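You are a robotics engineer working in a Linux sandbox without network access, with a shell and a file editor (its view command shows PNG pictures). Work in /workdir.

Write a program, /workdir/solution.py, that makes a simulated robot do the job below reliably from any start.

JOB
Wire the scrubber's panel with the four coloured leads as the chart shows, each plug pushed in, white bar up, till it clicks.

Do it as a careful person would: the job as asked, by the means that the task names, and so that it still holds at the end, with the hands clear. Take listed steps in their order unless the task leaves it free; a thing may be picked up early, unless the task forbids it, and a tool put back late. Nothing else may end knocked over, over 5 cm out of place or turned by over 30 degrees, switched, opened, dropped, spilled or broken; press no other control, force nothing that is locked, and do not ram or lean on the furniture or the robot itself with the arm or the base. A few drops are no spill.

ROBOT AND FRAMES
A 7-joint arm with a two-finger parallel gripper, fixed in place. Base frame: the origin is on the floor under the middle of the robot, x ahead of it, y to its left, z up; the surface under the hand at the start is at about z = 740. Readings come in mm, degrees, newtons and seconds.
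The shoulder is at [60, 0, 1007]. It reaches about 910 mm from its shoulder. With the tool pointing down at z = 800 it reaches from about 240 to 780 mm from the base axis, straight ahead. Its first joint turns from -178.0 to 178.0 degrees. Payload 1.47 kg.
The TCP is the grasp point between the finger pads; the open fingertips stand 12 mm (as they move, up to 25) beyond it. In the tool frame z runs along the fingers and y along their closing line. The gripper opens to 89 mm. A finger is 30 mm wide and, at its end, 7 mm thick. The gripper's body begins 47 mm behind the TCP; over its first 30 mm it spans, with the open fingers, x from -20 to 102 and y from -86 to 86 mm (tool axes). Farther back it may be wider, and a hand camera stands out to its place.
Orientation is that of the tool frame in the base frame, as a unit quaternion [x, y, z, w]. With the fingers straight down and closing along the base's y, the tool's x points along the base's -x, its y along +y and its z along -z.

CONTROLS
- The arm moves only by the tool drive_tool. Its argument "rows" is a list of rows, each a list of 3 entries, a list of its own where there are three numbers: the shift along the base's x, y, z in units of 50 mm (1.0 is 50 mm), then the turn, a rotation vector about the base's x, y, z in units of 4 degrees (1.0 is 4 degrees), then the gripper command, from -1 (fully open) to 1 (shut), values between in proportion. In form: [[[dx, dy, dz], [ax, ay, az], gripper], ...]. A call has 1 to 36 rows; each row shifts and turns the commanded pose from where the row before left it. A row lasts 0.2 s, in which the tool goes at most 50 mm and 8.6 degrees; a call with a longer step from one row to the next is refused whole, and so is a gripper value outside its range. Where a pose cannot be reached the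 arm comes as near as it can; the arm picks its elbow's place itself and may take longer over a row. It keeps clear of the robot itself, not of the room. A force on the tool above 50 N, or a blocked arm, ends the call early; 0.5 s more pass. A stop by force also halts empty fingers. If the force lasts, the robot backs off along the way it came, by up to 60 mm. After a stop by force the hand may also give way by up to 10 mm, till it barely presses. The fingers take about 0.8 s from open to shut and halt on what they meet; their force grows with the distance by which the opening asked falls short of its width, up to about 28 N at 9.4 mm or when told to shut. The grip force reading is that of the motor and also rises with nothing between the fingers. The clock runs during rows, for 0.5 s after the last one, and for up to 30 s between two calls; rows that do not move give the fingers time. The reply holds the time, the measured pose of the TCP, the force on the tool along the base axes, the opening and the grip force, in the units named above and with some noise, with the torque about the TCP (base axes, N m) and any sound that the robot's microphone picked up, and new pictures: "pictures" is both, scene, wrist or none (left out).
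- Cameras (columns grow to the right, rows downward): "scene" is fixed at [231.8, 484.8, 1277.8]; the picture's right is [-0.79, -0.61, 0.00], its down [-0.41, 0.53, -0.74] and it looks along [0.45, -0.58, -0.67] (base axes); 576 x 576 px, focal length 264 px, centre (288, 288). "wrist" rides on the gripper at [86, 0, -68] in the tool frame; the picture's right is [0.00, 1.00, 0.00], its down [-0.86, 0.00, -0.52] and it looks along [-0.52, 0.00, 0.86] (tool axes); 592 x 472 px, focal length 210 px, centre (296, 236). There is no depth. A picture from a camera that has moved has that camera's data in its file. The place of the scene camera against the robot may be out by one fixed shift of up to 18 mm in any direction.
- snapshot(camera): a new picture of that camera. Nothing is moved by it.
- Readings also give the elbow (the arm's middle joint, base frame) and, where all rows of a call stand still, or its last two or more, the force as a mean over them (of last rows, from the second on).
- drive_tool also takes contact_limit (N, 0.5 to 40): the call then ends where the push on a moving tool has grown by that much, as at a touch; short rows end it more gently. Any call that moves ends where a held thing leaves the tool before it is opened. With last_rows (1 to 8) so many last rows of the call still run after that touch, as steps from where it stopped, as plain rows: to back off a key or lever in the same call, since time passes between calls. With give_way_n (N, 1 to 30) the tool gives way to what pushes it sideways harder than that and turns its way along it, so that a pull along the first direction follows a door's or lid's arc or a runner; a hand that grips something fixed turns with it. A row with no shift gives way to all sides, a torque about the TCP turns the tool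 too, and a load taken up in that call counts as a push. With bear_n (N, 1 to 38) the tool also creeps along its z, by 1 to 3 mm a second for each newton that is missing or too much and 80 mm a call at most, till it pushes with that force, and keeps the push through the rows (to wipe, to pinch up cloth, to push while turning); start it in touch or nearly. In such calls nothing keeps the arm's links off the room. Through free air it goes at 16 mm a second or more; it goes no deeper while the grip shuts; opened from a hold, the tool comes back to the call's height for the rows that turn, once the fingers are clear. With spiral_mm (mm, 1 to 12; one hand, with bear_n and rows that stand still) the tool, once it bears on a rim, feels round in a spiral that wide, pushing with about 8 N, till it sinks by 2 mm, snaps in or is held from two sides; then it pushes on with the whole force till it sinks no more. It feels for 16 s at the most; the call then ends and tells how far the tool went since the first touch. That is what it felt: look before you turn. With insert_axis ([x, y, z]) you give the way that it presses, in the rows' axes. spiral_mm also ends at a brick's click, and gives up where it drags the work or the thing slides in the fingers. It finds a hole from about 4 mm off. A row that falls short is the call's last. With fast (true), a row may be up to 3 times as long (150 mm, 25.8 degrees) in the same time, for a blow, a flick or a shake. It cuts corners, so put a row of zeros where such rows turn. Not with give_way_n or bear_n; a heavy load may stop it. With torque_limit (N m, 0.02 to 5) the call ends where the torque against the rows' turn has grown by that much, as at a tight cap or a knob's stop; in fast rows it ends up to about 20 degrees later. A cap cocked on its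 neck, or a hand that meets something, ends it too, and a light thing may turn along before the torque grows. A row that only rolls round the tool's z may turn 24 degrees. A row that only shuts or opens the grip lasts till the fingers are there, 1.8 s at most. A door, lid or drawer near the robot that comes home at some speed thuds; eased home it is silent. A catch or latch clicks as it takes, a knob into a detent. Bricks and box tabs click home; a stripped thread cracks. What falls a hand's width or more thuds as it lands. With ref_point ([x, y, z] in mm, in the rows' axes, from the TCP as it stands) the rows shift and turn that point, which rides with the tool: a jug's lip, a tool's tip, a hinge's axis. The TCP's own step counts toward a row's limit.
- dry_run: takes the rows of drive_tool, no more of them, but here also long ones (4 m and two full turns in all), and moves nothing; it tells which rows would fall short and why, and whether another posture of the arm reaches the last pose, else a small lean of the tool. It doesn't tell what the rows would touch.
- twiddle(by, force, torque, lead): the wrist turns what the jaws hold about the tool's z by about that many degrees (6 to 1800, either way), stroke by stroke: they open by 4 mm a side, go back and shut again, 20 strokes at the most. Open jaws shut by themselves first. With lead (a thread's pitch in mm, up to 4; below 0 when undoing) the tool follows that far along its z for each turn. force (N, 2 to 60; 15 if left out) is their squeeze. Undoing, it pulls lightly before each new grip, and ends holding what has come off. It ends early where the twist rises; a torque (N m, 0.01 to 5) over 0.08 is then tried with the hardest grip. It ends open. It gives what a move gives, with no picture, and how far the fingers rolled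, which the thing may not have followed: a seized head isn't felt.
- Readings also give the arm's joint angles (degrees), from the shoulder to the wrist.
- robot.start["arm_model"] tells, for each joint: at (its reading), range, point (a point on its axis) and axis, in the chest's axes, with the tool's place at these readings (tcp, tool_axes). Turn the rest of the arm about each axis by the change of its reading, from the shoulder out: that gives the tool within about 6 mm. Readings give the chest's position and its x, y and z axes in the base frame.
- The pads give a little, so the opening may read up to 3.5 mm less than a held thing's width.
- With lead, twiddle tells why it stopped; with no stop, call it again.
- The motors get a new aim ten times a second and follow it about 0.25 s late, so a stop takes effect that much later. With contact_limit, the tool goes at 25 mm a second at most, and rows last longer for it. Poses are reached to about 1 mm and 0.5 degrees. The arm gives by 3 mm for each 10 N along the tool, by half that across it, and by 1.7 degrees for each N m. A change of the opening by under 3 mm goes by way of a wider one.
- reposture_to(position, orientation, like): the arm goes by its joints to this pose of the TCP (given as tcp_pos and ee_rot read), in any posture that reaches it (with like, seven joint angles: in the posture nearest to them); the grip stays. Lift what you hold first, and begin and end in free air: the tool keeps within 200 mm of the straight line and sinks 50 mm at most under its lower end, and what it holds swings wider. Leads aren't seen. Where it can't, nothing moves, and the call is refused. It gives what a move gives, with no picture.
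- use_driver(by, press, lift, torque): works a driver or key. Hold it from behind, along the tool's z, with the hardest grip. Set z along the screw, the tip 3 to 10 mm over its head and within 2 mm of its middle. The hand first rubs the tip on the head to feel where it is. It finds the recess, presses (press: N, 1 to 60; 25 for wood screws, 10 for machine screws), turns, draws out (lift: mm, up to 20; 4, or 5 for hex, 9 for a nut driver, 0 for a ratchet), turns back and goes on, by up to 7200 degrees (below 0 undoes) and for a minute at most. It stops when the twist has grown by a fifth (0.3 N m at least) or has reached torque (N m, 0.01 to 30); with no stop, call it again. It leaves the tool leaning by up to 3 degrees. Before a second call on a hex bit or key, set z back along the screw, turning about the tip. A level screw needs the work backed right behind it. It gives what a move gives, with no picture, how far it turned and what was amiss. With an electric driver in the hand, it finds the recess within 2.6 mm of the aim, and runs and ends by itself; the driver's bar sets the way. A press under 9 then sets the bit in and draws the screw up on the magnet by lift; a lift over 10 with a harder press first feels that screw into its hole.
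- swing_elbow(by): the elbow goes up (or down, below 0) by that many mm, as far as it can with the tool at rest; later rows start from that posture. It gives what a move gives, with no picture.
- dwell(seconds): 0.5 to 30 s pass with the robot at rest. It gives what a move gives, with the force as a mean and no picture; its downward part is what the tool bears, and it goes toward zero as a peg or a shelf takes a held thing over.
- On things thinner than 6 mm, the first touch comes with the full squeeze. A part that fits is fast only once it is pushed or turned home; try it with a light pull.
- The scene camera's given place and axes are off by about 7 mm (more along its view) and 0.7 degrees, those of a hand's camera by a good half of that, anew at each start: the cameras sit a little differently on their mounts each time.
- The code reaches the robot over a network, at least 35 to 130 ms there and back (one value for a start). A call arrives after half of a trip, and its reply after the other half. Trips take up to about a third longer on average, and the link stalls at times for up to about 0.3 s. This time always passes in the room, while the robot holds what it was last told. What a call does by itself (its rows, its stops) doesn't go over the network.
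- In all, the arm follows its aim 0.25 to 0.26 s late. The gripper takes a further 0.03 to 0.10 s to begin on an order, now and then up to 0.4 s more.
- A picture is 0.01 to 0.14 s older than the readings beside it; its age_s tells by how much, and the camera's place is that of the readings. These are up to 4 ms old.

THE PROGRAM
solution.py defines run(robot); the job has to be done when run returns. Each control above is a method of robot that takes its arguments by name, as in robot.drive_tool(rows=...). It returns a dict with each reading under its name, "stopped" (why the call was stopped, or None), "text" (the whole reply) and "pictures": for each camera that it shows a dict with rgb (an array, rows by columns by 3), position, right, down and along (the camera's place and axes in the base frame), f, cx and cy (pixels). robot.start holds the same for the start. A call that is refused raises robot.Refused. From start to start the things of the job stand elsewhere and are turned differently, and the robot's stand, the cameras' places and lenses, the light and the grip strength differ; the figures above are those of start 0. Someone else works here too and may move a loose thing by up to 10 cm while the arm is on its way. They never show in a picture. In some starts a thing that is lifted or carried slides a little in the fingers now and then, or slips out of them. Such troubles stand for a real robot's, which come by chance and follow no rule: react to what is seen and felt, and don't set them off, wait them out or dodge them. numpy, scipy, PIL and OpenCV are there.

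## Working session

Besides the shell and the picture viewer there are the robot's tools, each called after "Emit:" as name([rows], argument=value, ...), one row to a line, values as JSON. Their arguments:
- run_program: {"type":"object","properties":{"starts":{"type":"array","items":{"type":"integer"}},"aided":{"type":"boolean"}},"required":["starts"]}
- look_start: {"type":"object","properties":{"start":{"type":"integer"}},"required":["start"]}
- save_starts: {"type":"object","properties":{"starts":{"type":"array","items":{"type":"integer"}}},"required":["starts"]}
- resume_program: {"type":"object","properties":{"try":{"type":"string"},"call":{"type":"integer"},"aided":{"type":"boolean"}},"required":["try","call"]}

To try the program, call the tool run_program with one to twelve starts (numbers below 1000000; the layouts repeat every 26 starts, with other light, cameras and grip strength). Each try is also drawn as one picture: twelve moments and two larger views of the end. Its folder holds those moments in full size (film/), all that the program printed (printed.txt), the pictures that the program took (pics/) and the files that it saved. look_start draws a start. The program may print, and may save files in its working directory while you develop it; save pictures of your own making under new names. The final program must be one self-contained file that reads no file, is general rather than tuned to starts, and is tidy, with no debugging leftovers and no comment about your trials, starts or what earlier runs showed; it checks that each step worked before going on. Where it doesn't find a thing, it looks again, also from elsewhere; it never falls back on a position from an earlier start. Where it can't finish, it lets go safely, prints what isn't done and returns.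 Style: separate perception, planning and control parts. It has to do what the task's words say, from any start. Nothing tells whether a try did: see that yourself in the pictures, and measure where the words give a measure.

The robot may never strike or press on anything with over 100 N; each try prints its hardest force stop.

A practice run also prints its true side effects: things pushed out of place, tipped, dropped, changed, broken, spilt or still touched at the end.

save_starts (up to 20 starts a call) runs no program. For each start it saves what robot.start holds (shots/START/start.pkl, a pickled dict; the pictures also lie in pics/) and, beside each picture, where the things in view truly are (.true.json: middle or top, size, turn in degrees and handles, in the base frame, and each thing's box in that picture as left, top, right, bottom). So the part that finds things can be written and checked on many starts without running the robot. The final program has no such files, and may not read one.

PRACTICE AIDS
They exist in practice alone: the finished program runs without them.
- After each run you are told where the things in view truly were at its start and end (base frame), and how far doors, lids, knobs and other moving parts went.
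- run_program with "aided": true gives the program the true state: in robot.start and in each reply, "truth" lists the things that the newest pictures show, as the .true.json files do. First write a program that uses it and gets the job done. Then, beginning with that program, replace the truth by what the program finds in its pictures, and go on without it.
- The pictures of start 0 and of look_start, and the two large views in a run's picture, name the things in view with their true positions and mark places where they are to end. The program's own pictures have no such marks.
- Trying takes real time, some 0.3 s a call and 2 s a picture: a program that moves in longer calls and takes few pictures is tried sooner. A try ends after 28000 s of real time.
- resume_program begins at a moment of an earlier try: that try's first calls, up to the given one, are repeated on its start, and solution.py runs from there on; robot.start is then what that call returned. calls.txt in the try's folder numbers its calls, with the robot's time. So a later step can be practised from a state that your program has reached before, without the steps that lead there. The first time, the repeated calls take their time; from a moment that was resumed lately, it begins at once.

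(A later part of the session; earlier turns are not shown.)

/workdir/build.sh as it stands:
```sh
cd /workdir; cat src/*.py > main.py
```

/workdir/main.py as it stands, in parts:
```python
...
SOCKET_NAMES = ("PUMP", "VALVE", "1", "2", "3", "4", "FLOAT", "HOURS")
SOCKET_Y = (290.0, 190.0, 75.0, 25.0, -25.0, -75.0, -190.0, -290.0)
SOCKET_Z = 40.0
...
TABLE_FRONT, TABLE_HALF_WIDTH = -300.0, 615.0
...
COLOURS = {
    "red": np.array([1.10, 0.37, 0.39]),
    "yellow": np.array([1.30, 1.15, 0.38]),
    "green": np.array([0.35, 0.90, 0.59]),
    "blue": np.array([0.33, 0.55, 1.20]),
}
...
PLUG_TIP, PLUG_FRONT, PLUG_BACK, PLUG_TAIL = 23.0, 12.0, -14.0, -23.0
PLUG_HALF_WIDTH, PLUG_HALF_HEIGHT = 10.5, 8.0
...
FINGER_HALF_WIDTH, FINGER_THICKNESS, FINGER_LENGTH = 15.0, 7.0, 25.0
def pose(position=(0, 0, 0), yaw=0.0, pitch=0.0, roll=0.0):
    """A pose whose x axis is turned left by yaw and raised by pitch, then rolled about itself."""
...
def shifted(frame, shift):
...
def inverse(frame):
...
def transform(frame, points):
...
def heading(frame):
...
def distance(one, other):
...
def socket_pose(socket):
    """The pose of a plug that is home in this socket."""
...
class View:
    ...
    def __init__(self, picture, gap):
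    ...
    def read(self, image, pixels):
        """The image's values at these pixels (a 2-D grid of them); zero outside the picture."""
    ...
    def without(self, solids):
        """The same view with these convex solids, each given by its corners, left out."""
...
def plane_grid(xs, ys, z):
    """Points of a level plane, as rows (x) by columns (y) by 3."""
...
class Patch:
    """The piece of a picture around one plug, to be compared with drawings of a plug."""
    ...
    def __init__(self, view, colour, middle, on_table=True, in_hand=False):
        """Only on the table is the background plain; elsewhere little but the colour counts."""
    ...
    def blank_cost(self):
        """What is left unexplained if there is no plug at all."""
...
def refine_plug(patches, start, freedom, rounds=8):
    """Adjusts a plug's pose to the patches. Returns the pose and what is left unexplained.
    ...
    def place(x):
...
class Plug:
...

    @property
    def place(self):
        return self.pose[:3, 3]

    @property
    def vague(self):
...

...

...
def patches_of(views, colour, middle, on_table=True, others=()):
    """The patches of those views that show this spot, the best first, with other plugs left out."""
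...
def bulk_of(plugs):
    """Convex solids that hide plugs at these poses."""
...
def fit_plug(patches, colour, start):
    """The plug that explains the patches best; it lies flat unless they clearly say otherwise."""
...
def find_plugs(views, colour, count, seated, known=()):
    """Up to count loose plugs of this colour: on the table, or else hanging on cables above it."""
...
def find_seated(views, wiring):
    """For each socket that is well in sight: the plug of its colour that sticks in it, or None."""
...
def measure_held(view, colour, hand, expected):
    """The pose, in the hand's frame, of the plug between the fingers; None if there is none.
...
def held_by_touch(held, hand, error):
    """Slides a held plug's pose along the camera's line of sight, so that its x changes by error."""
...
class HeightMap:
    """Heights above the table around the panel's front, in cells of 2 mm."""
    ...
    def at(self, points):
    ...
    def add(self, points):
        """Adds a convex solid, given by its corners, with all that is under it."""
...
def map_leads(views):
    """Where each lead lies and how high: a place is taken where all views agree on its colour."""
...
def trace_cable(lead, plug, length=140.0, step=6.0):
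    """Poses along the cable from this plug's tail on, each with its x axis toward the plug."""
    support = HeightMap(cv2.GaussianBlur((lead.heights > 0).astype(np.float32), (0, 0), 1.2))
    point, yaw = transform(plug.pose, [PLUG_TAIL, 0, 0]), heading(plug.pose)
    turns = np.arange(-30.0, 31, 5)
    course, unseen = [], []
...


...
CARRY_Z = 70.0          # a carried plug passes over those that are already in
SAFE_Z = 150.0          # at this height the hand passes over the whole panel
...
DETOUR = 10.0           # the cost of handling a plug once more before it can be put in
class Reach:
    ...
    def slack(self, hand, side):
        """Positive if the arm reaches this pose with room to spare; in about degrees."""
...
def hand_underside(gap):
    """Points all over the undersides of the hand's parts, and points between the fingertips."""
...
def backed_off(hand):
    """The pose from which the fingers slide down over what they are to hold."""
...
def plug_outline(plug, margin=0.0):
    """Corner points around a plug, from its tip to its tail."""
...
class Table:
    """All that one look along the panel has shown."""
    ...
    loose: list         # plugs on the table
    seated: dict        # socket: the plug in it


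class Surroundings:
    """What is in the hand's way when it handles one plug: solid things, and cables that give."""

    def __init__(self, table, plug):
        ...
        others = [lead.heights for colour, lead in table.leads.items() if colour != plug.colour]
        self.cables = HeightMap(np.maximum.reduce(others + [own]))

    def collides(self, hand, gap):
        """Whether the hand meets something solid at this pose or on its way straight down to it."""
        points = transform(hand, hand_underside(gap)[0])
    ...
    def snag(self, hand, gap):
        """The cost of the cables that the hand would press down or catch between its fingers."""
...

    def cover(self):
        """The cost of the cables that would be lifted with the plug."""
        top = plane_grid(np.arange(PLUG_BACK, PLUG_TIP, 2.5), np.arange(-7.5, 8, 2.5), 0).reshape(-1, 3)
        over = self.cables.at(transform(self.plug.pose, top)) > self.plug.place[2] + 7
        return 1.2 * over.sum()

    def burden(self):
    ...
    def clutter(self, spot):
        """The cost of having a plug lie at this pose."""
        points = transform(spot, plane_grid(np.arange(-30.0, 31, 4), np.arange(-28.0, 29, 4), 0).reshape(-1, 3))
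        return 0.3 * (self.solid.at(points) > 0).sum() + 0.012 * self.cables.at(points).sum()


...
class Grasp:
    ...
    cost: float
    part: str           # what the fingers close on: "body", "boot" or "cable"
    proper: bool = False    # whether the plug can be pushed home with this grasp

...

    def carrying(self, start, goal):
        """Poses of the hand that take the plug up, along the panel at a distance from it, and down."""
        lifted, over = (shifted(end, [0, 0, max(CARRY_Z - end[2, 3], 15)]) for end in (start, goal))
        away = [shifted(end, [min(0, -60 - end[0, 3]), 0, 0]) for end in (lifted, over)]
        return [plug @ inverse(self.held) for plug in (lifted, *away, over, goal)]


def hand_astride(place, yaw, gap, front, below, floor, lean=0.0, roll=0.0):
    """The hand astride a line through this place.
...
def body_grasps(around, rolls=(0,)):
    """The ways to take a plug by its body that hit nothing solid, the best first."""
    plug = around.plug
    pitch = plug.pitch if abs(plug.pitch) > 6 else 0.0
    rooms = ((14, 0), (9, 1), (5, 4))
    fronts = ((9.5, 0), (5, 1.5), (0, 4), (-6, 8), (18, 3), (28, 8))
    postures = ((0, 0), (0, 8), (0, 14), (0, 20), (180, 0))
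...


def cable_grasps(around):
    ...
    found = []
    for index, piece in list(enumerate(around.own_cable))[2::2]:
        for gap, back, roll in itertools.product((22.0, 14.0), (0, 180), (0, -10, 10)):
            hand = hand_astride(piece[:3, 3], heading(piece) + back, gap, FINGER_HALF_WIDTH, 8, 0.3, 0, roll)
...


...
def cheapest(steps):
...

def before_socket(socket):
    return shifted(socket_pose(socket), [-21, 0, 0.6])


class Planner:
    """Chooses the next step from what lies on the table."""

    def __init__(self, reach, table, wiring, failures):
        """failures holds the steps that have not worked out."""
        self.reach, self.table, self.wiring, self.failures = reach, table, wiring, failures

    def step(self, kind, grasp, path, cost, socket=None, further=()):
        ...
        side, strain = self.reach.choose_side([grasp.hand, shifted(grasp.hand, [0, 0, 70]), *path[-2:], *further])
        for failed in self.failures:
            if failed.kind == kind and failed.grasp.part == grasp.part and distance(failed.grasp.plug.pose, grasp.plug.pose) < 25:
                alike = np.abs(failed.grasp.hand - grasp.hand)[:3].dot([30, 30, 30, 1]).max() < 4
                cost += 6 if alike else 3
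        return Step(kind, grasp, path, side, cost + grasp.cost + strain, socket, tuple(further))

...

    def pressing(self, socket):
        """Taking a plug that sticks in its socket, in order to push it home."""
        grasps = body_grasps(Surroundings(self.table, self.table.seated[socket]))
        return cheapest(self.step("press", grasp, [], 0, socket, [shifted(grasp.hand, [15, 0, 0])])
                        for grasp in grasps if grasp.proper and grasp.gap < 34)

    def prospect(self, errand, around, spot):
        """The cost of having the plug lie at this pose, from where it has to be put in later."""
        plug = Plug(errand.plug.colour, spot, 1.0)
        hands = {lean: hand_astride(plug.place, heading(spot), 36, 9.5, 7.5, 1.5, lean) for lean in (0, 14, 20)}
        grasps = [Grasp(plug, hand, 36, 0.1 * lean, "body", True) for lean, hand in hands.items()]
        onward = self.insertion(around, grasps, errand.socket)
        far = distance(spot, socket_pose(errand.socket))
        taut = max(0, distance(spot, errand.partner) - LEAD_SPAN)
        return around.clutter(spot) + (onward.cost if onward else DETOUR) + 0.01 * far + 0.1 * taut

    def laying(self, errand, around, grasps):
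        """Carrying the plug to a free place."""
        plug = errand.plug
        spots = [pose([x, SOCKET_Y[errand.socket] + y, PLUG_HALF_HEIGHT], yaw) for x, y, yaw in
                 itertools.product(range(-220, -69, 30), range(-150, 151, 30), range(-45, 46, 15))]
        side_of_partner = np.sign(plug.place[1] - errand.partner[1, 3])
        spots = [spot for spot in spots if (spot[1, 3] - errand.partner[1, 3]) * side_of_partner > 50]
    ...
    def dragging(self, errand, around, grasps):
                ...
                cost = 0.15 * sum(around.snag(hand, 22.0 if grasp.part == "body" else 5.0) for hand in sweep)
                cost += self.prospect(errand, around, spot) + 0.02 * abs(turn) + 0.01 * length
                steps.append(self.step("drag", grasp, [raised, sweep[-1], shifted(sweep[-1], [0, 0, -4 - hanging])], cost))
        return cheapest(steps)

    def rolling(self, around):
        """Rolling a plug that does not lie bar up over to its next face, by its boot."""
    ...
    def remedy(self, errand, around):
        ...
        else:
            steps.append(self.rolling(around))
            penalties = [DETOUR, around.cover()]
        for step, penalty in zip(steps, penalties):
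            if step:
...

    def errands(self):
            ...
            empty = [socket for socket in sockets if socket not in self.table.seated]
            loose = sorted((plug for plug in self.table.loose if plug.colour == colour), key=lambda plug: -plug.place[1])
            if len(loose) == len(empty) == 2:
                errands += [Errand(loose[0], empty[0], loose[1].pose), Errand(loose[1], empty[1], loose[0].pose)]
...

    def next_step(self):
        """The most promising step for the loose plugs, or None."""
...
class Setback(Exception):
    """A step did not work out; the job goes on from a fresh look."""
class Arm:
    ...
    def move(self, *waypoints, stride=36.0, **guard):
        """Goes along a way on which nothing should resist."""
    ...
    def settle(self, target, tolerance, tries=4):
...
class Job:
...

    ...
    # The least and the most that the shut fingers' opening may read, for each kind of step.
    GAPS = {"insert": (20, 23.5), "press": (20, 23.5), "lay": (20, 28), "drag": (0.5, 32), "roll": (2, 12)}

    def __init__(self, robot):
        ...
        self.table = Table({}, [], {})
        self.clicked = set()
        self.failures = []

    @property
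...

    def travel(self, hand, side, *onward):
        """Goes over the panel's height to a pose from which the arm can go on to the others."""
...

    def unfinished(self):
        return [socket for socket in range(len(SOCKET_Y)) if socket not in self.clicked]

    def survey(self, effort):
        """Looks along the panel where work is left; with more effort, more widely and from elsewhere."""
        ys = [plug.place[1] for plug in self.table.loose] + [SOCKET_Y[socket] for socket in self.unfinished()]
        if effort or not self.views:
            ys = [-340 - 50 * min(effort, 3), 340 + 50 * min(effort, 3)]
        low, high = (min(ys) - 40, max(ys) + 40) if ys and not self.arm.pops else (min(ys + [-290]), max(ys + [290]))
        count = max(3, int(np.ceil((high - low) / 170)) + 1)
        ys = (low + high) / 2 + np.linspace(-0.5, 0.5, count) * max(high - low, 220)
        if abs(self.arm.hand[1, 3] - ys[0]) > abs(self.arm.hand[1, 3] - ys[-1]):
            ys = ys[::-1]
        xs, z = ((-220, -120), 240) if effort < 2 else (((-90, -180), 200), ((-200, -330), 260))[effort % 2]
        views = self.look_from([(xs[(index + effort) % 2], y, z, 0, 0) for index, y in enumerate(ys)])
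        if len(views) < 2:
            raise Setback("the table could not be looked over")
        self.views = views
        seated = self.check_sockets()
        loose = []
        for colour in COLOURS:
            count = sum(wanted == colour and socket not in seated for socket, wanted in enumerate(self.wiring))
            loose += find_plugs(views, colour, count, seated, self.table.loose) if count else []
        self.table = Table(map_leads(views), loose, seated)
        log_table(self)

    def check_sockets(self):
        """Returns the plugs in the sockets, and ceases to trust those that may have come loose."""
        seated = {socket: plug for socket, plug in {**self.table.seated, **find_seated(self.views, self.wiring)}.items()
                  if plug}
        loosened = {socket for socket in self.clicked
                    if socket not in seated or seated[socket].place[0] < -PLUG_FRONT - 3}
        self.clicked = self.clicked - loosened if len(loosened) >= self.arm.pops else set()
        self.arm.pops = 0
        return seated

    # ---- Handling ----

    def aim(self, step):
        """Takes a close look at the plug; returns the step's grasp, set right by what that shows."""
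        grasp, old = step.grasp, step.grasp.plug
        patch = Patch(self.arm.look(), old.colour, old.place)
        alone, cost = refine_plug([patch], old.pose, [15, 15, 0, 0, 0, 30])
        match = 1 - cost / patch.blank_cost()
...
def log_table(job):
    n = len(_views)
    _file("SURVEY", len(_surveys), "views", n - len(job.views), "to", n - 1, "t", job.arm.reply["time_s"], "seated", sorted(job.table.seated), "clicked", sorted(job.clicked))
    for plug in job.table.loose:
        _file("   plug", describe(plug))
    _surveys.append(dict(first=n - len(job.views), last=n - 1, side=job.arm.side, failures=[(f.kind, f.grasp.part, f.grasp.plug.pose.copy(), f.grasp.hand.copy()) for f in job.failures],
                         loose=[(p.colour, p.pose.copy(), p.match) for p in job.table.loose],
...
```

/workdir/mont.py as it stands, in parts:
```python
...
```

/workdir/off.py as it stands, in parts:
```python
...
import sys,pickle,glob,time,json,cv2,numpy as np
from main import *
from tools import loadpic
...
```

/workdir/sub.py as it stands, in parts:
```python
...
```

View /workdir/v/a.png

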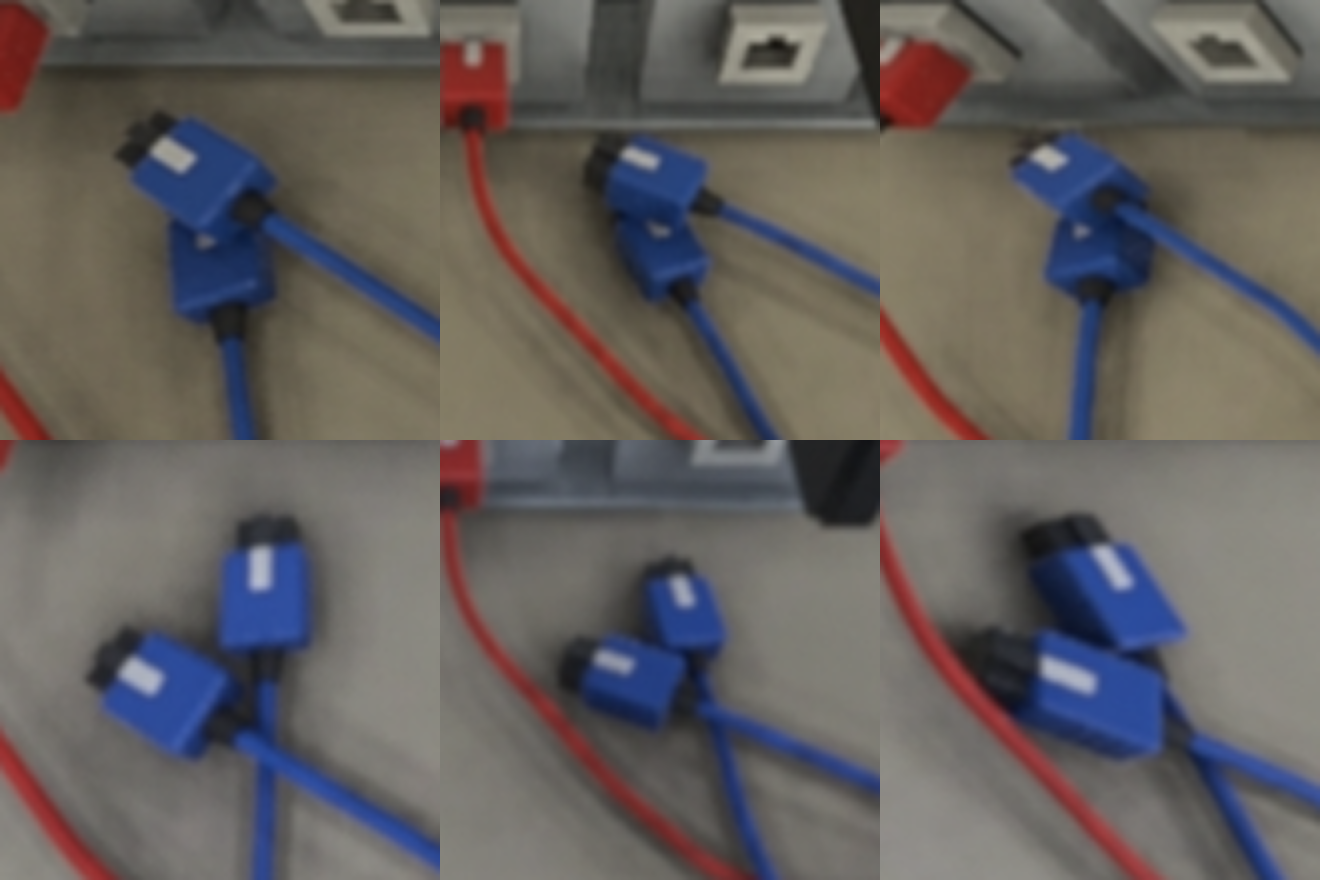

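```bash
cd /workdir && cat > ch3.py <<'P'
from sub import sub
# ---- tracing from a vague plug
sub('c','''    support = HeightMap(cv2.GaussianBlur((lead.heights > 0).astype(np.float32), (0, 0), 1.2))
    point, yaw = transform(plug.pose, [PLUG_TAIL, 0, 0]), heading(plug.pose)
''','''    if plug.vague:
        guesses = (Plug(plug.colour, pose(plug.place, yaw), 1.0) for yaw in range(0, 360, 20))
        return max((trace_cable(lead, guess, length, step) for guess in guesses),
                   key=lambda course: distance(course[:12][-1], plug.pose) if course else 0)
    support = HeightMap(cv2.GaussianBlur((lead.heights > 0).astype(np.float32), (0, 0), 1.2))
    point, yaw = transform(plug.pose, [PLUG_TAIL, 0, 0]), heading(plug.pose)
''')
# ---- surroundings
sub('d','''    seated: dict        # socket: the plug in it
''','''    seated: dict        # socket: the plug in it

    def anchored(self, colour):
        """Whether both ends of this lead are in their sockets."""
        return sum(plug.colour == colour for plug in self.seated.values()) == 2
''')
sub('d','''        self.cables = HeightMap(np.maximum.reduce(others + [own]))
''','''        self.cables = HeightMap(np.maximum.reduce(others + [own]))
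        self.loops = HeightMap(sum((lead.heights for colour, lead in table.leads.items() if table.anchored(colour)),
                                   HeightMap().heights))
''')
sub('d','''    def cover(self):
        """The cost of the cables that would be lifted with the plug."""
        top = plane_grid(np.arange(PLUG_BACK, PLUG_TIP, 2.5), np.arange(-7.5, 8, 2.5), 0).reshape(-1, 3)
        over = self.cables.at(transform(self.plug.pose, top)) > self.plug.place[2] + 7
        return 1.2 * over.sum()
''','''    def hooks(self, hands):
        """Whether the fingers, going through these poses, catch a lead that is in at both ends."""
        tips = np.concatenate([transform(hand, hand_underside(22.0)[1]) for hand in hands])
        return (self.loops.at(tips) > np.maximum(tips[:, 2] - 2, 0)).sum() > 4

    def cover(self):
        """The cost of the cables that would be lifted with the plug."""
        top = plane_grid(np.arange(PLUG_TAIL - 6, PLUG_TIP, 2.5), np.arange(-7.5, 8, 2.5), 0).reshape(-1, 3)
        on_body = top[:, 0] > PLUG_BACK
        over = self.cables.at(transform(self.plug.pose, top)) > self.plug.place[2] + np.where(on_body, 7, 3)
        return (over * np.where(on_body, 1.2, 0.4)).sum()
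''')
sub('d','''        return 0.3 * (self.solid.at(points) > 0).sum() + 0.012 * self.cables.at(points).sum()
''','''        brink = max(0, TABLE_FRONT + 100 - spot[0, 3]) / 20
        return 0.3 * (self.solid.at(points) > 0).sum() + 0.012 * self.cables.at(points).sum() + brink ** 3
''')
sub('d','''        """Poses of the hand that take the plug up, along the panel at a distance from it, and down."""
        lifted, over = (shifted(end, [0, 0, max(CARRY_Z - end[2, 3], 15)]) for end in (start, goal))
        away = [shifted(end, [min(0, -60 - end[0, 3]), 0, 0]) for end in (lifted, over)]
        return [plug @ inverse(self.held) for plug in (lifted, *away, over, goal)]
''','''        """Poses of the hand that take the plug from under the sockets, up, along the panel, and down."""
        beneath = max(0, plug_outline(start)[:, 0].max() + 7) if abs(start[1, 3]) < SOCKET_Y[0] + 45 else 0
        freed = shifted(start, [-beneath, 0, 3])
        lifted, over = (shifted(end, [0, 0, max(CARRY_Z - end[2, 3], 15)]) for end in (freed, goal))
        away = [shifted(end, [min(0, -60 - end[0, 3]), 0, 0]) for end in (lifted, over)]
        return [plug @ inverse(self.held) for plug in (freed, lifted, *away, over, goal)]
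''')
sub('d','''    plug = around.plug
    pitch = plug.pitch''','''    plug = around.plug
    if plug.vague:
        return []
    pitch = plug.pitch''')
sub('d','''    for index, piece in list(enumerate(around.own_cable))[2::2]:
''','''    for index, piece in list(enumerate(around.own_cable))[2::2]:
''')
sub('d','''    part: str           # what the fingers close on: "body", "boot" or "cable"''','''    part: str           # where the fingers go: "body", "boot" or "cable"''')
sub('d','''def before_socket(socket):
    return shifted(socket_pose(socket), [-21, 0, 0.6])
''','''def before_socket(socket):
    return shifted(socket_pose(socket), [-21, 0, 0.6])


def sprung_back(spot, anchor):
    """How a plug laid at this pose comes to lie, as the cable from its seated partner turns it."""
    chord = (spot - anchor)[:2, 3]
    bow = np.clip(112 - 0.22 * np.linalg.norm(chord), 0, 90)
    return pose(spot[:3, 3], np.degrees(np.arctan2(chord[1], chord[0])) - np.sign(chord[1]) * bow)
''')
sub('d','''    def __init__(self, reach, table, wiring, failures):
        """failures holds the steps that have not worked out."""
        self.reach, self.table, self.wiring, self.failures = reach, table, wiring, failures
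''','''    def __init__(self, reach, table, wiring, tried):
        """tried holds the earlier steps that did not bring a plug home; their like is avoided."""
        self.reach, self.table, self.wiring, self.tried = reach, table, wiring, tried
''')
sub('d','''        for failed in self.failures:
            if failed.kind == kind and failed.grasp.part == grasp.part and distance(failed.grasp.plug.pose, grasp.plug.pose) < 25:
                alike = np.abs(failed.grasp.hand - grasp.hand)[:3].dot([30, 30, 30, 1]).max() < 4
                cost += 6 if alike else 3
''','''        for old in self.tried:
            if (old.kind, old.grasp.part) == (kind, grasp.part) and distance(old.grasp.plug.pose, grasp.plug.pose) < 25:
                same_grasp = np.abs(old.grasp.hand - grasp.hand)[:3].dot([30, 30, 30, 1]).max() < 4
                cost += 2 + 3 * same_grasp + 2 * (distance(old.path[-1], path[-1]) < 40)
''')
s=open('src/d_planning.py').read()
a=s.index('    def pressing('); b=s.index('    def prospect(')
s=s[:a]+'''    def pressing(self, socket):
        """Pushing a plug that sticks in its socket home, with the fingertips astride its boot."""
        plug, gap, steps = self.table.seated[socket], 13.0, []
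        around, home = Surroundings(self.table, plug), socket_pose(socket)
        for lean in (4, 10, 16, 22):
            pressed = hand_astride(home[:3, 3], 0, gap, PLUG_BACK, 5, 0, lean)
            hand = shifted(pressed, [min(plug.place[0] - home[0, 3], -3) - 6, 0, 0])
            grasp = Grasp(plug, hand, gap, 0.1 * lean + around.snag(hand, gap), "boot")
            steps.append(self.step("press", grasp, [pressed], 0, socket, [shifted(pressed, [8, 0, 0])]))
        return cheapest(steps)

    def putting_down(self, grasp, start):
        """The path that lays a plug, which is held at this pose before a socket, on a free place near by."""
        around, paths = Surroundings(self.table, grasp.plug), []
        for x, y in itertools.product(range(-160, -59, 20), range(-100, 101, 20)):
            spot = pose([x, start[1, 3] + y, PLUG_HALF_HEIGHT + 1.5])
            path = grasp.carrying(start, spot)
            strain = max(0, 3 - self.reach.slack(path[-1], self.reach.side))
            paths.append((around.clutter(spot) + 0.015 * distance(spot, start) + strain, path))
        return min(paths, key=lambda path: path[0])[1]

'''+s[b:]
open('src/d_planning.py','w').write(s)
sub('d','''        plug = Plug(errand.plug.colour, spot, 1.0)
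        hands =''','''        if errand.partner[2, 3] == SOCKET_Z:
            spot = sprung_back(spot, errand.partner)
        plug = Plug(errand.plug.colour, spot, 1.0)
        hands =''')
sub('d','''                cost += self.prospect(errand, around, spot) + 0.02 * abs(turn) + 0.01 * length
''','''                cost += 2 * DETOUR * around.hooks(sweep) + 0.02 * abs(turn) + 0.01 * length
                cost += self.prospect(errand, around, spot)
''')
sub('d','''            loose = sorted((plug for plug in self.table.loose if plug.colour == colour), key=lambda plug: -plug.place[1])
''','''            loose = [plug for plug in self.table.loose if plug.colour == colour]
            loose.sort(key=lambda plug: -transform(plug.pose, [-70, 0, 0])[1])
''')
sub('d','''        else:
            steps.append(self.rolling(around))
            penalties''','''        else:
            steps.append(None if errand.plug.vague else self.rolling(around))
            penalties''')

# ---- control
s=open('src/e_control.py').read()
a=s.index('    def unfinished(self):')
s=s[:a]+'''    def survey(self, effort):
        """Looks along the panel where work is left; with more effort, more widely and from elsewhere."""
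        places = [plug.place for plug in self.table.loose]
        ys = [y for _, y, _ in places] + [y for socket, y in enumerate(SOCKET_Y) if socket not in self.table.seated]
        if effort or not self.views:
            ys = [-340 - 50 * min(effort, 3), 340 + 50 * min(effort, 3)]
        low, high = (min(ys) - 40, max(ys) + 40) if ys and not self.arm.pops else (min(ys + [-290]), max(ys + [290]))
        count = max(3, int(np.ceil((high - low) / 170)) + 1)
        ys = (low + high) / 2 + np.linspace(-0.5, 0.5, count) * max(high - low, 220)
        if abs(self.arm.hand[1, 3] - ys[0]) > abs(self.arm.hand[1, 3] - ys[-1]):
            ys = ys[::-1]
        xs, z = ((-220, -120), 240) if effort < 2 else (((-90, -180), 200), ((-200, -300), 260))[effort % 2]
        viewpoints = []
        for index, y in enumerate(ys):
            nearest = min((place[0] for place in places if abs(place[1] - y) < 200), default=0)
            viewpoints.append((min(xs[(index + effort) % 2], nearest + 10), y, z, 0, 0))
        self.arm.pops = 0
        views = self.look_from(viewpoints)
        if len(views) < 2:
            raise Setback("the table could not be looked over")
        self.views = views
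        seated = {socket: plug for socket, plug in {**self.table.seated, **find_seated(views, self.wiring)}.items() if plug}
        loose = []
        for colour in COLOURS:
            count = sum(wanted == colour and socket not in seated for socket, wanted in enumerate(self.wiring))
            loose += find_plugs(views, colour, count, seated, self.table.loose) if count else []
        self.table = Table(map_leads(views), loose, seated)
        self.home &= set(seated)
        log_table(self)

    # ---- Handling ----

    def aim(self, step):
        """Takes a close look at the plug; returns the step's grasp, set right by what that shows."""
        grasp, old = step.grasp, step.grasp.plug
        others = [plug.pose for plug in self.table.loose if plug is not old and plug.colour == old.colour]
        patch = Patch(self.arm.look().without(bulk_of(others)), old.colour, old.place)
        alone, cost = refine_plug([patch], old.pose, [15, 15, 0, 0, 0, 30])
        match = 1 - cost / patch.blank_cost()
        log("   close", describe(Plug(old.colour, alone, match)))
        least, farthest = (0.2, 9) if step.kind == "drag" else (0.45, 5)
        if match < least or distance(alone, old.pose) > farthest:
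            raise Setback("the plug is no longer where it was")
        new = fit_plug([patch] + patches_of(self.views, old.colour, old.place, others=others)[:2], old.colour, alone).pose
        change = pose(new[:3, 3] * [1, 1, 0], heading(new)) @ inverse(pose(old.place * [1, 1, 0], heading(old.pose)))
        return replace(grasp, plug=replace(old, pose=new), hand=change @ grasp.hand)

    def come_down(self, step):
        """Brings the open fingers down to the step's grasp; returns that, set right by sight."""
        arm, grasp = self.arm, step.grasp
        arm.open(grasp.gap, wait=False)
        rise = [0, 0, 43 if grasp.hand[2, 3] < 50 else 20]
        self.travel(shifted(backed_off(grasp.hand), rise), step.side, grasp.hand, *step.path, *step.further)
        if grasp.part != "cable" and step.kind != "press":
            grasp = self.aim(step)
        arm.settle(shifted(backed_off(grasp.hand), rise), 1.0, tries=2)
        arm.feel(backed_off(grasp.hand), grasp.hand, force=self.GUARD, stride=5)
        log("   down", (arm.hand[:3, 3] - grasp.hand[:3, 3]).round(1))
        if distance(arm.hand, grasp.hand) > 5:
            raise Setback("something is under the fingers")
        if not arm.reply["stopped"]:
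            arm.settle(grasp.hand, 1.2, tries=1)
        return grasp

    def take_hold(self, step):
        """Comes down on the step's grasp and shuts the fingers; returns the grasp as it came out."""
        arm, grasp = self.arm, self.come_down(step)
        arm.open(0)
        grasp = replace(grasp, hand=arm.hand)
        log("   gap", arm.gap, arm.reply["grip_force"], "held", grasp.held[:3, 3].round(1), joints(arm))
        thinnest, thickest = self.GAPS[step.kind]
        if not thinnest <= arm.gap <= thickest:
            raise Setback(f"the fingers did not close squarely on the plug's {grasp.part} alone")
        return grasp

    def carry(self, grasp, path):
        """Follows a path with what is held. If a cable snags, takes the plug back."""
        arm = self.arm
        try:
            arm.move(*path, stride=20, contact_limit=self.GUARD)
        except Setback:
            if arm.gap > 1:
                far = np.linalg.norm((arm.hand - grasp.hand)[:2, 3]) > 30 and (arm.hand - grasp.hand)[2, 3] > 15
                back = grasp.carrying(arm.hand @ grasp.held, grasp.hand @ grasp.held)[1:-1] if far else []
                arm.move(*back, shifted(grasp.hand, [0, 0, 6]), stride=20, contact_limit=1.3 * self.GUARD)
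                arm.feel(shifted(grasp.hand, [0, 0, 1.5]), force=self.LIGHT, stride=5)
            raise

    def set_down(self, grasp, path):
        self.carry(grasp, path[:-1])
        self.arm.feel(path[-1], force=self.LIGHT, stride=5)

    def push_in(self, grasp, socket):
        """Lines the plug up with its socket by sight and pushes it in till it clicks, in a few tries."""
        arm, held = self.arm, grasp.held
        around = Surroundings(self.table, grasp.plug)
        for _ in range(3):
            held = measure_held(arm.look(), grasp.plug.colour, arm.hand, held)
            if held is None:
                raise Setback("the plug is no longer in the fingers")
            entered = shifted(socket_pose(socket), [-4, 0, 0]) @ inverse(held)
            if around.collides(entered, 22.0) or self.reach.slack(entered, arm.side) < -3:
                raise Setback("the plug has slid too far in the fingers")
            start = shifted(before_socket(socket), [4, 0, 0]) @ inverse(held)
            arm.settle(start, 0.8, tries=2)
            log("   at", ((arm.hand @ held)[:3, 3] - socket_pose(socket)[:3, 3]).round(1), "held", held[:3, 3].round(1))
            snaps = arm.snaps
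            arm.feel(shifted(arm.hand, [23, 0, 0]), force=self.LIGHT, stride=1.5)
            touched = (arm.hand @ held)[0, 3]
            log("   touched", ((arm.hand @ held)[:3, 3] - socket_pose(socket)[:3, 3]).round(1))
            arm.search_and_push(self.PUSH)
            log("   pushed", ((arm.hand @ held)[:3, 3] - socket_pose(socket)[:3, 3]).round(1), "snap", arm.snaps - snaps, joints(arm))
            if arm.snaps > snaps:
                return
            arm.move(shifted(arm.hand, [start[0, 3] - 4 - arm.hand[0, 3], 0, 0]), stride=5)
            held = held_by_touch(held, entered, -PLUG_TIP - touched)
        raise Setback("the plug would not go in")

    def insert(self, step):
        """Carries a plug to its socket and pushes it in; if that fails, lays it down near by."""
        arm, grasp = self.arm, self.take_hold(step)
        self.carry(grasp, grasp.carrying(grasp.hand @ grasp.held, before_socket(step.socket)))
        try:
            self.push_in(grasp, step.socket)
        except Setback:
            if arm.gap > 10:
                self.set_down(grasp, self.planner.putting_down(replace(grasp, plug=step.grasp.plug), arm.hand @ grasp.held))
                self.note_moved(step.grasp.plug, arm.hand @ grasp.held)
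            raise
        self.table.loose.remove(step.grasp.plug)
        self.table.seated[step.socket] = replace(grasp.plug, pose=socket_pose(step.socket))

    def rearrange(self, step):
        grasp = self.take_hold(step)
        self.set_down(grasp, step.path)
        self.note_moved(step.grasp.plug, self.arm.hand @ grasp.held)

    def note_moved(self, plug, place):
        self.table.loose[self.table.loose.index(plug)] = replace(plug, pose=place)

    def press(self, step):
        """Pushes a plug that is in its socket with the fingertips, and feels whether it is home."""
        arm = self.arm
        self.come_down(step)
        arm.feel(shifted(step.path[-1], [7, 0, 0]), force=0.8 * self.PUSH, stride=0.8)
        short, resisted = (step.path[-1] - arm.hand)[0, 3], arm.reply["stopped"]
        log("   pressed short by %.1f" % short, joints(arm))
        arm.move(shifted(arm.hand, [-4, 0, 0]), stride=4)
        if not resisted or short > 3:
            raise Setback("the plug is not home")
        self.home.add(step.socket)

    def let_go(self):
        """Opens the fingers a little and takes the hand up."""
        arm = self.arm
        if arm.grip > 0.99:
            arm.open(arm.gap + 9)
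        clear = shifted(arm.hand, 22 * arm.hand[:3, 2] - [2, 0, 0])
        arm.move(clear, shifted(clear, [-8, 0, max(0, SAFE_Z - 50 - clear[2, 3])]), stride=20)

    def attempt(self, step):
        """Does a step and leaves the hand empty and up, whatever happens."""
        log_step(step, self.arm)
        self.tried.append(step)
        if step.kind != "press":
            self.home.clear()
        try:
            {"insert": self.insert, "press": self.press}.get(step.kind, self.rearrange)(step)
            if step.socket is not None:
                self.tried.pop()
        except Setback as setback:
            print(f"Setback with a {step.grasp.plug.colour} plug: {setback}")
        finally:
            self.let_go()

    def work(self, effort):
        """Does what the last look calls for; returns whether there was anything to be done.

        Plugs that stand out are pressed home at once, and all of them once more at the end.
        """
        seated = self.table.seated
        missing = len(SOCKET_Y) - len(seated) - len(self.table.loose)
        due = [socket for socket in sorted(set(seated) - self.home, key=lambda s: abs(SOCKET_Y[s] - self.arm.hand[1, 3]))
               if len(seated) == len(SOCKET_Y) or seated[socket].place[0] < -PLUG_FRONT - 3.5]
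        done = 0
        for socket in sorted(due, reverse=bool(due) and due[0] > 3):
            step = self.planner.pressing(socket)
            if step and step.cost < 3 * DETOUR:
                self.attempt(step)
                done += 1
        step = self.planner.next_step() if not done and (effort or not missing) else None
        if step:
            self.attempt(step)
        return bool(done or step)

    def wire(self):
        effort = 0
        for _ in range(self.MOST_STEPS):
            try:
                self.survey(effort)
                if len(self.home) == len(SOCKET_Y):
                    return
                lost = len(self.table.seated) + len(self.table.loose) < len(SOCKET_Y)
                effort = int(lost) if self.work(effort) else effort + 1
            except Setback as setback:
                print("Setback:", setback)
                effort += 1
            if effort > 5:
                return

    def run(self):
        try:
            self.find_panel()
            self.find_wiring()
            self.wire()
        except Setback as setback:
            print("Cannot go on:", setback)
        for socket, name in enumerate(SOCKET_NAMES):
            if socket not in self.table.seated:
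                print(f"Not done: there is no plug in socket {name}.")
            elif socket not in self.home:
                print(f"Not done: the plug in socket {name} was not felt to be home.")
        if len(self.home) == len(SOCKET_Y):
            print("All eight plugs are home.")


def run(robot):
    Job(robot).run()
'''
open('src/e_control.py','w').write(s)
sub('e','''        self.clicked = set()
        self.failures = []
''','''        self.home = set()       # the sockets whose plugs were felt to be home since a lead last moved
        self.tried = []
''')
sub('e','''    def travel(self, hand''','''    @property
    def planner(self):
        return Planner(self.reach, self.table, self.wiring, self.tried)

    def travel(self, hand''')
sub('e','''{"insert": (20, 23.5), "press": (20, 23.5), "lay"''','''{"insert": (20, 22.8), "lay"''')
sub('z','"clicked", sorted(job.clicked))','"home", sorted(job.home))')
sub('z','for f in job.failures]','for f in job.tried]')
P
python3 ch3.py && sh build.sh && cp main.py solution.py && python3 -m pyflakes main.py; export OMP_NUM_THREADS=1 OPENBLAS_NUM_THREADS=1; sed -i 's/^from main import \*/from main import *\nimport main; main._file=main._print; print=main._print/' off.py; (python3 off.py 014_start11 7 > f0.txt;python3 off.py 014_start2 10 >> f0.txt;python3 off.py 014_start14 15 >> f0.txt ) & (python3 off.py 014_start12 7 > f1.txt;  python3 off.py 014_start7 8 >> f1.txt; python3 off.py 014_start5 9 >> f1.txt); wait; cat f0.txt f1.txt | grep -v "  was"
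```

```text
--- survey 7 seated [0, 1, 2, 4, 5, 7]
  now red [-34.6  68.    8.1] yaw -27.5 pitch 0.0 roll 0.0 match 0.84
  now yellow [-183.2 -183.9    8.6] yaw -82.4 pitch 0.0 roll 0.0 match 0.81
      option red 3 regret 0.0 cover 91.6 burden 0.0 None
      option yellow 6 regret 9.5 cover 0.0 burden 0.0 None
      remedy red 3 ('drag', 'cable', 15.6)
STEP drag red cable -> None side 1 gap 22.0 cost 5.5/19.3 hand [-136.  118.   29.] [-27.   0.   0.] to [-240.  114.   30.] t 0
times 3.4 3.0
--- survey 10 seated [1, 2, 3, 4, 5, 6, 7]
  now red [-62.2 275.7   8.8] yaw 50.8 pitch 0.0 roll 0.0 match 0.89
      option red 0 regret 0.0 cover 0.0 burden 0.0 None
      remedy red 0 ('lay', 'body', 1.9)
STEP lay red body -> None side 1 gap 36.0 cost 0.0/11.1 hand [-66. 271.  26.] [51.  0.  0.] to [-75. 229.  27.] t 0
times 3.1 3.8
--- survey 15 seated [1, 2, 4, 5, 6, 7]
  now red [-66.2 148.5   7.8] yaw 16.4 pitch 0.0 roll 0.0 match 0.88
  now red [-65.6 119.    8.3] yaw 44.8 pitch 0.0 roll 0.0 match 0.87
      option red 0 regret 0.0 cover 0.0 burden 0.0 None
      option red 3 regret 0.0 cover 0.0 burden 0.0 8.9
STEP insert red body -> 3 side 1 gap 31.0 cost 8.9/8.9 hand [-79. 106.  28.] [45. -8.  0.] to [-51.  25.  61.] t 0
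times 8.9 0.3
--- survey 7 seated [0, 1, 3, 4, 5, 7]
  now yellow [-152.9 -206.5    8.7] yaw 20.7 pitch 0.0 roll 0.0 match 0.86
  now yellow [-133.1 -316.6    9.9] yaw 21.7 pitch 0.0 roll 0.0 match 0.85
      option yellow 2 regret 0.0 cover 6.4 burden 0.0 37.7
      option yellow 6 regret 19.7 cover 0.0 burden 0.0 11.5
      remedy yellow 2 ('lay', 'body', 9.6)
STEP lay yellow body -> None side -1 gap 36.0 cost 1.0/15.8 hand [-148. -205.   26.] [-159.    0.    0.] to [-124.  -45.   27.] t 0
times 2.8 3.4
--- survey 8 seated [0, 2, 3, 5, 6, 7]
  now blue [-42.2 230.4  24.4] yaw 61.3 pitch 1.2 roll 5.2 match 0.72
  now blue [-59.5 226.6  11.3] yaw 18.3 pitch 3.9 roll 50.1 match 0.67
      option blue 1 regret 0.0 cover 0.0 burden 0.0 None
      option blue 4 regret 30.0 cover 0.0 burden 0.0 None
      remedy blue 1 ('roll', 'boot', 16.2)
STEP roll blue boot -> None side 1 gap 16.0 cost 12.0/19.7 hand [-87. 212.  29.] [18.  0. 18.] to [-93. 230.  27.] t 0
times 32.3 2.1
--- survey 9 seated [0, 1, 2, 3, 4, 5, 6]
  now green [ -58.3 -298.9    9.3] yaw -55.4 pitch -7.1 roll 1.5 match 0.91
      option green 7 regret 0.0 cover 0.0 burden 0.0 None
      remedy green 7 ('lay', 'body', 3.4)
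STEP lay green body -> None side -1 gap 36.0 cost 0.8/12.0 hand [ -62. -294.   27.] [-55.  -1.  -0.] to [ -77. -286.   26.] t 0
times 3.5 4.3
python3.13: No module named pyflakes
```

```bash
cd /workdir && cat > ch4.py <<'P'
from sub import sub
sub('d','bow = np.clip(112 - 0.22','bow = np.clip(103 - 0.22')
sub('c','return self.match < 0.66','return self.match < (0.66 if self.upright else 0.75)')
sub('d','''        over = self.cables.at(transform(self.plug.pose, top)) > self.plug.place[2] + np.where(on_body, 7, 3)
        return (over * np.where(on_body, 1.2, 0.4)).sum()
''','''        any_cable, loop = (cables.at(transform(self.plug.pose, top)) > self.plug.place[2] + np.where(on_body, 7, 3)
                           for cables in (self.cables, self.loops))
        return (any_cable * np.where(on_body, 1.2, 0.4) + 0.8 * loop).sum()
''')
P
python3 ch4.py; cat > x1.py <<'P'
def run(robot):
    job,a=prepared(robot)
    job.survey(0)
    def pick(col): return max((p for p in job.table.loose if p.colour==col),key=lambda p:-abs(p.place[1]))
    for col,angles in (('red',(70,70,70)),):
        for ang in angles:
            p=pick(col); print(describe(p))
            around=Surroundings(job.table,p)
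            axis=pose(p.place,heading(p.pose)); steps=[]
            for back in (0,180):
                sense=1; start=18
                front = 2 * FINGER_HALF_WIDTH - PLUG_BACK + 1.5 if back else PLUG_BACK - 1.5
                hand = hand_astride(p.place, heading(axis) + back, 16.0, front, 11, 0.5, 0, sense * start * (-1 if back else 1))
                path = [shifted(axis, [0, 0, max(0, 15 - p.place[2])]) @ pose(roll=-sense * turn) @ inverse(axis) @ hand for turn in np.linspace(0, ang+5, 4)]
                steps.append(job.planner.step("roll", Grasp(p, hand, 16.0, 0, "boot"), path, 0))
            st=cheapest(steps); log_step(st,a)
            try:
                g=job.take_hold(st); a.look()
                job.set_down(g,st.path); a.look(); show(a,'rolled')
                a.open(a.gap+9); a.look()
            except Setback as e: print(e)
            job.let_go()
            job.views=job.look_from([(p.place[0]-70,p.place[1]+y,200,0,0) for y in (-70,70)])
            new=find_plugs(job.views,col,2,{})
            job.table.loose=[q for q in job.table.loose if q.colour!=col]+new
            for q in new: print('  ->',describe(q))
P
sh exp.sh 009_start24 x1.py
```

```text
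(no output)
```

Emit:
resume_program(try="009_start24", call=16)

```text
start 24: the program ran to its end; ended at 186 s after 90 calls; force stops 0; side effects: none; picture: runs/015_start24/film.png
truly, at the start (base frame, mm): red lead middle [412.0, -18.0, 743.0]; red plug middle [537.0, -2.0, 748.0], turned 154.0 degrees; red plug middle [506.0, -102.0, 748.0], turned 166.0 degrees; blue lead middle [329.0, 42.0, 745.0]; blue plug middle [404.0, 143.0, 748.0], turned -131.0 degrees; blue plug middle [455.0, 52.0, 748.0], turned -149.0 degrees; yellow lead middle [334.0, -325.0, 745.0]; yellow plug middle [428.0, -241.0, 748.0], turned -59.0 degrees; yellow plug middle [459.0, -340.0, 748.0], turned -162.0 degrees; green lead middle [406.0, -330.0, 743.0]; green plug middle [515.0, -265.0, 748.0], turned -172.0 degrees; green plug middle [525.0, -369.0, 748.0], turned 152.0 degrees
truly, at the end (base frame, mm): red lead middle [410.0, -22.0, 743.0]; red plug middle [537.0, -2.0, 748.0], turned 164.0 degrees; red plug middle [491.0, -134.0, 748.0], turned 157.0 degrees; blue lead middle [329.0, 41.0, 745.0]; blue plug middle [404.0, 143.0, 748.0], turned -113.0 degrees; blue plug middle [455.0, 52.0, 748.0], turned -139.0 degrees; yellow lead middle [334.0, -325.0, 745.0]; yellow plug middle [428.0, -241.0, 748.0], turned -59.0 degrees; yellow plug middle [459.0, -340.0, 748.0], turned -162.0 degrees; green lead middle [406.0, -330.0, 743.0]; green plug middle [515.0, -265.0, 748.0], turned -172.0 degrees; green plug middle [525.0, -369.0, 748.0], turned 152.0 degrees; wiring chart middle [858.0, -116.0, 910.0], turned -89.0 degrees
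red [-68.7  48.3   8.3] yaw -16.6 pitch 0.0 roll 0.0 match 0.88
rolled t 83.9 [-92.1  74.3  25. ] [-16.5   0.3 -57.2] F [ 0.9 -0.1  0. ] gap 8.4 J [156, -45, -138, 113, -68, 94, -107]
  -> red [-38.1 147.9   8.3] yaw -17.5 pitch 0.0 roll 0.0 match 0.91
  -> red [-69.7  40.9   8.4] yaw -21.0 pitch 0.0 roll 0.0 match 0.89
red [-69.7  40.9   8.4] yaw -21.0 pitch 0.0 roll 0.0 match 0.89
rolled t 125.7 [-91.9  67.9  26.5] [-20.8  -0.1 -56.8] F [ 0.2 -0.3 -0.4] gap 8.0 J [140, -62, -117, 109, -80, 113, -102]
  -> red [-37.9 147.9   8.3] yaw -17.4 pitch 0.0 roll 0.0 match 0.91
  -> red [-76.8  24.7   8.4] yaw -28.5 pitch 0.0 roll 0.0 match 0.88
red [-76.8  24.7   8.4] yaw -28.5 pitch 0.0 roll 0.0 match 0.88
rolled t 167.3 [-95.5  55.3  27.5] [-28.8  -0.1 -57.1] F [ 0.  -0.2  0.3] gap 8.8 J [141, -62, -120, 105, -75, 113, -100]
  -> red [-38.  147.8   8.2] yaw -17.2 pitch 0.0 roll 0.0 match 0.90
  -> red [-83.7  15.5   8.5] yaw -31.9 pitch 0.0 roll 0.0 match 0.90
```

```bash
cd /workdir && python3 - <<'P'
import glob,cv2
from mont import mont
L=sorted(glob.glob('runs/015_start24/pics/*_wrist.png'),key=lambda p:int(p.split('/')[-1].split('_')[0]))
print([l.split('/')[-1][:3] for l in L])
ims=[cv2.resize(cv2.imread(l)[::-1,::-1][110:310,196:396],None,fx=2.5,fy=2.5,interpolation=cv2.INTER_CUBIC) for l in L[-17:-14]+L[-11:-8]]
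mont(ims,3,'v/a.png')
P
```

```text
['021', '024', '028', '032', '035', '039', '042', '050', '055', '059', '061', '070', '074', '078', '084', '088', '090', '098', '102', '106', '113', '116', '119', '127', '130']
```

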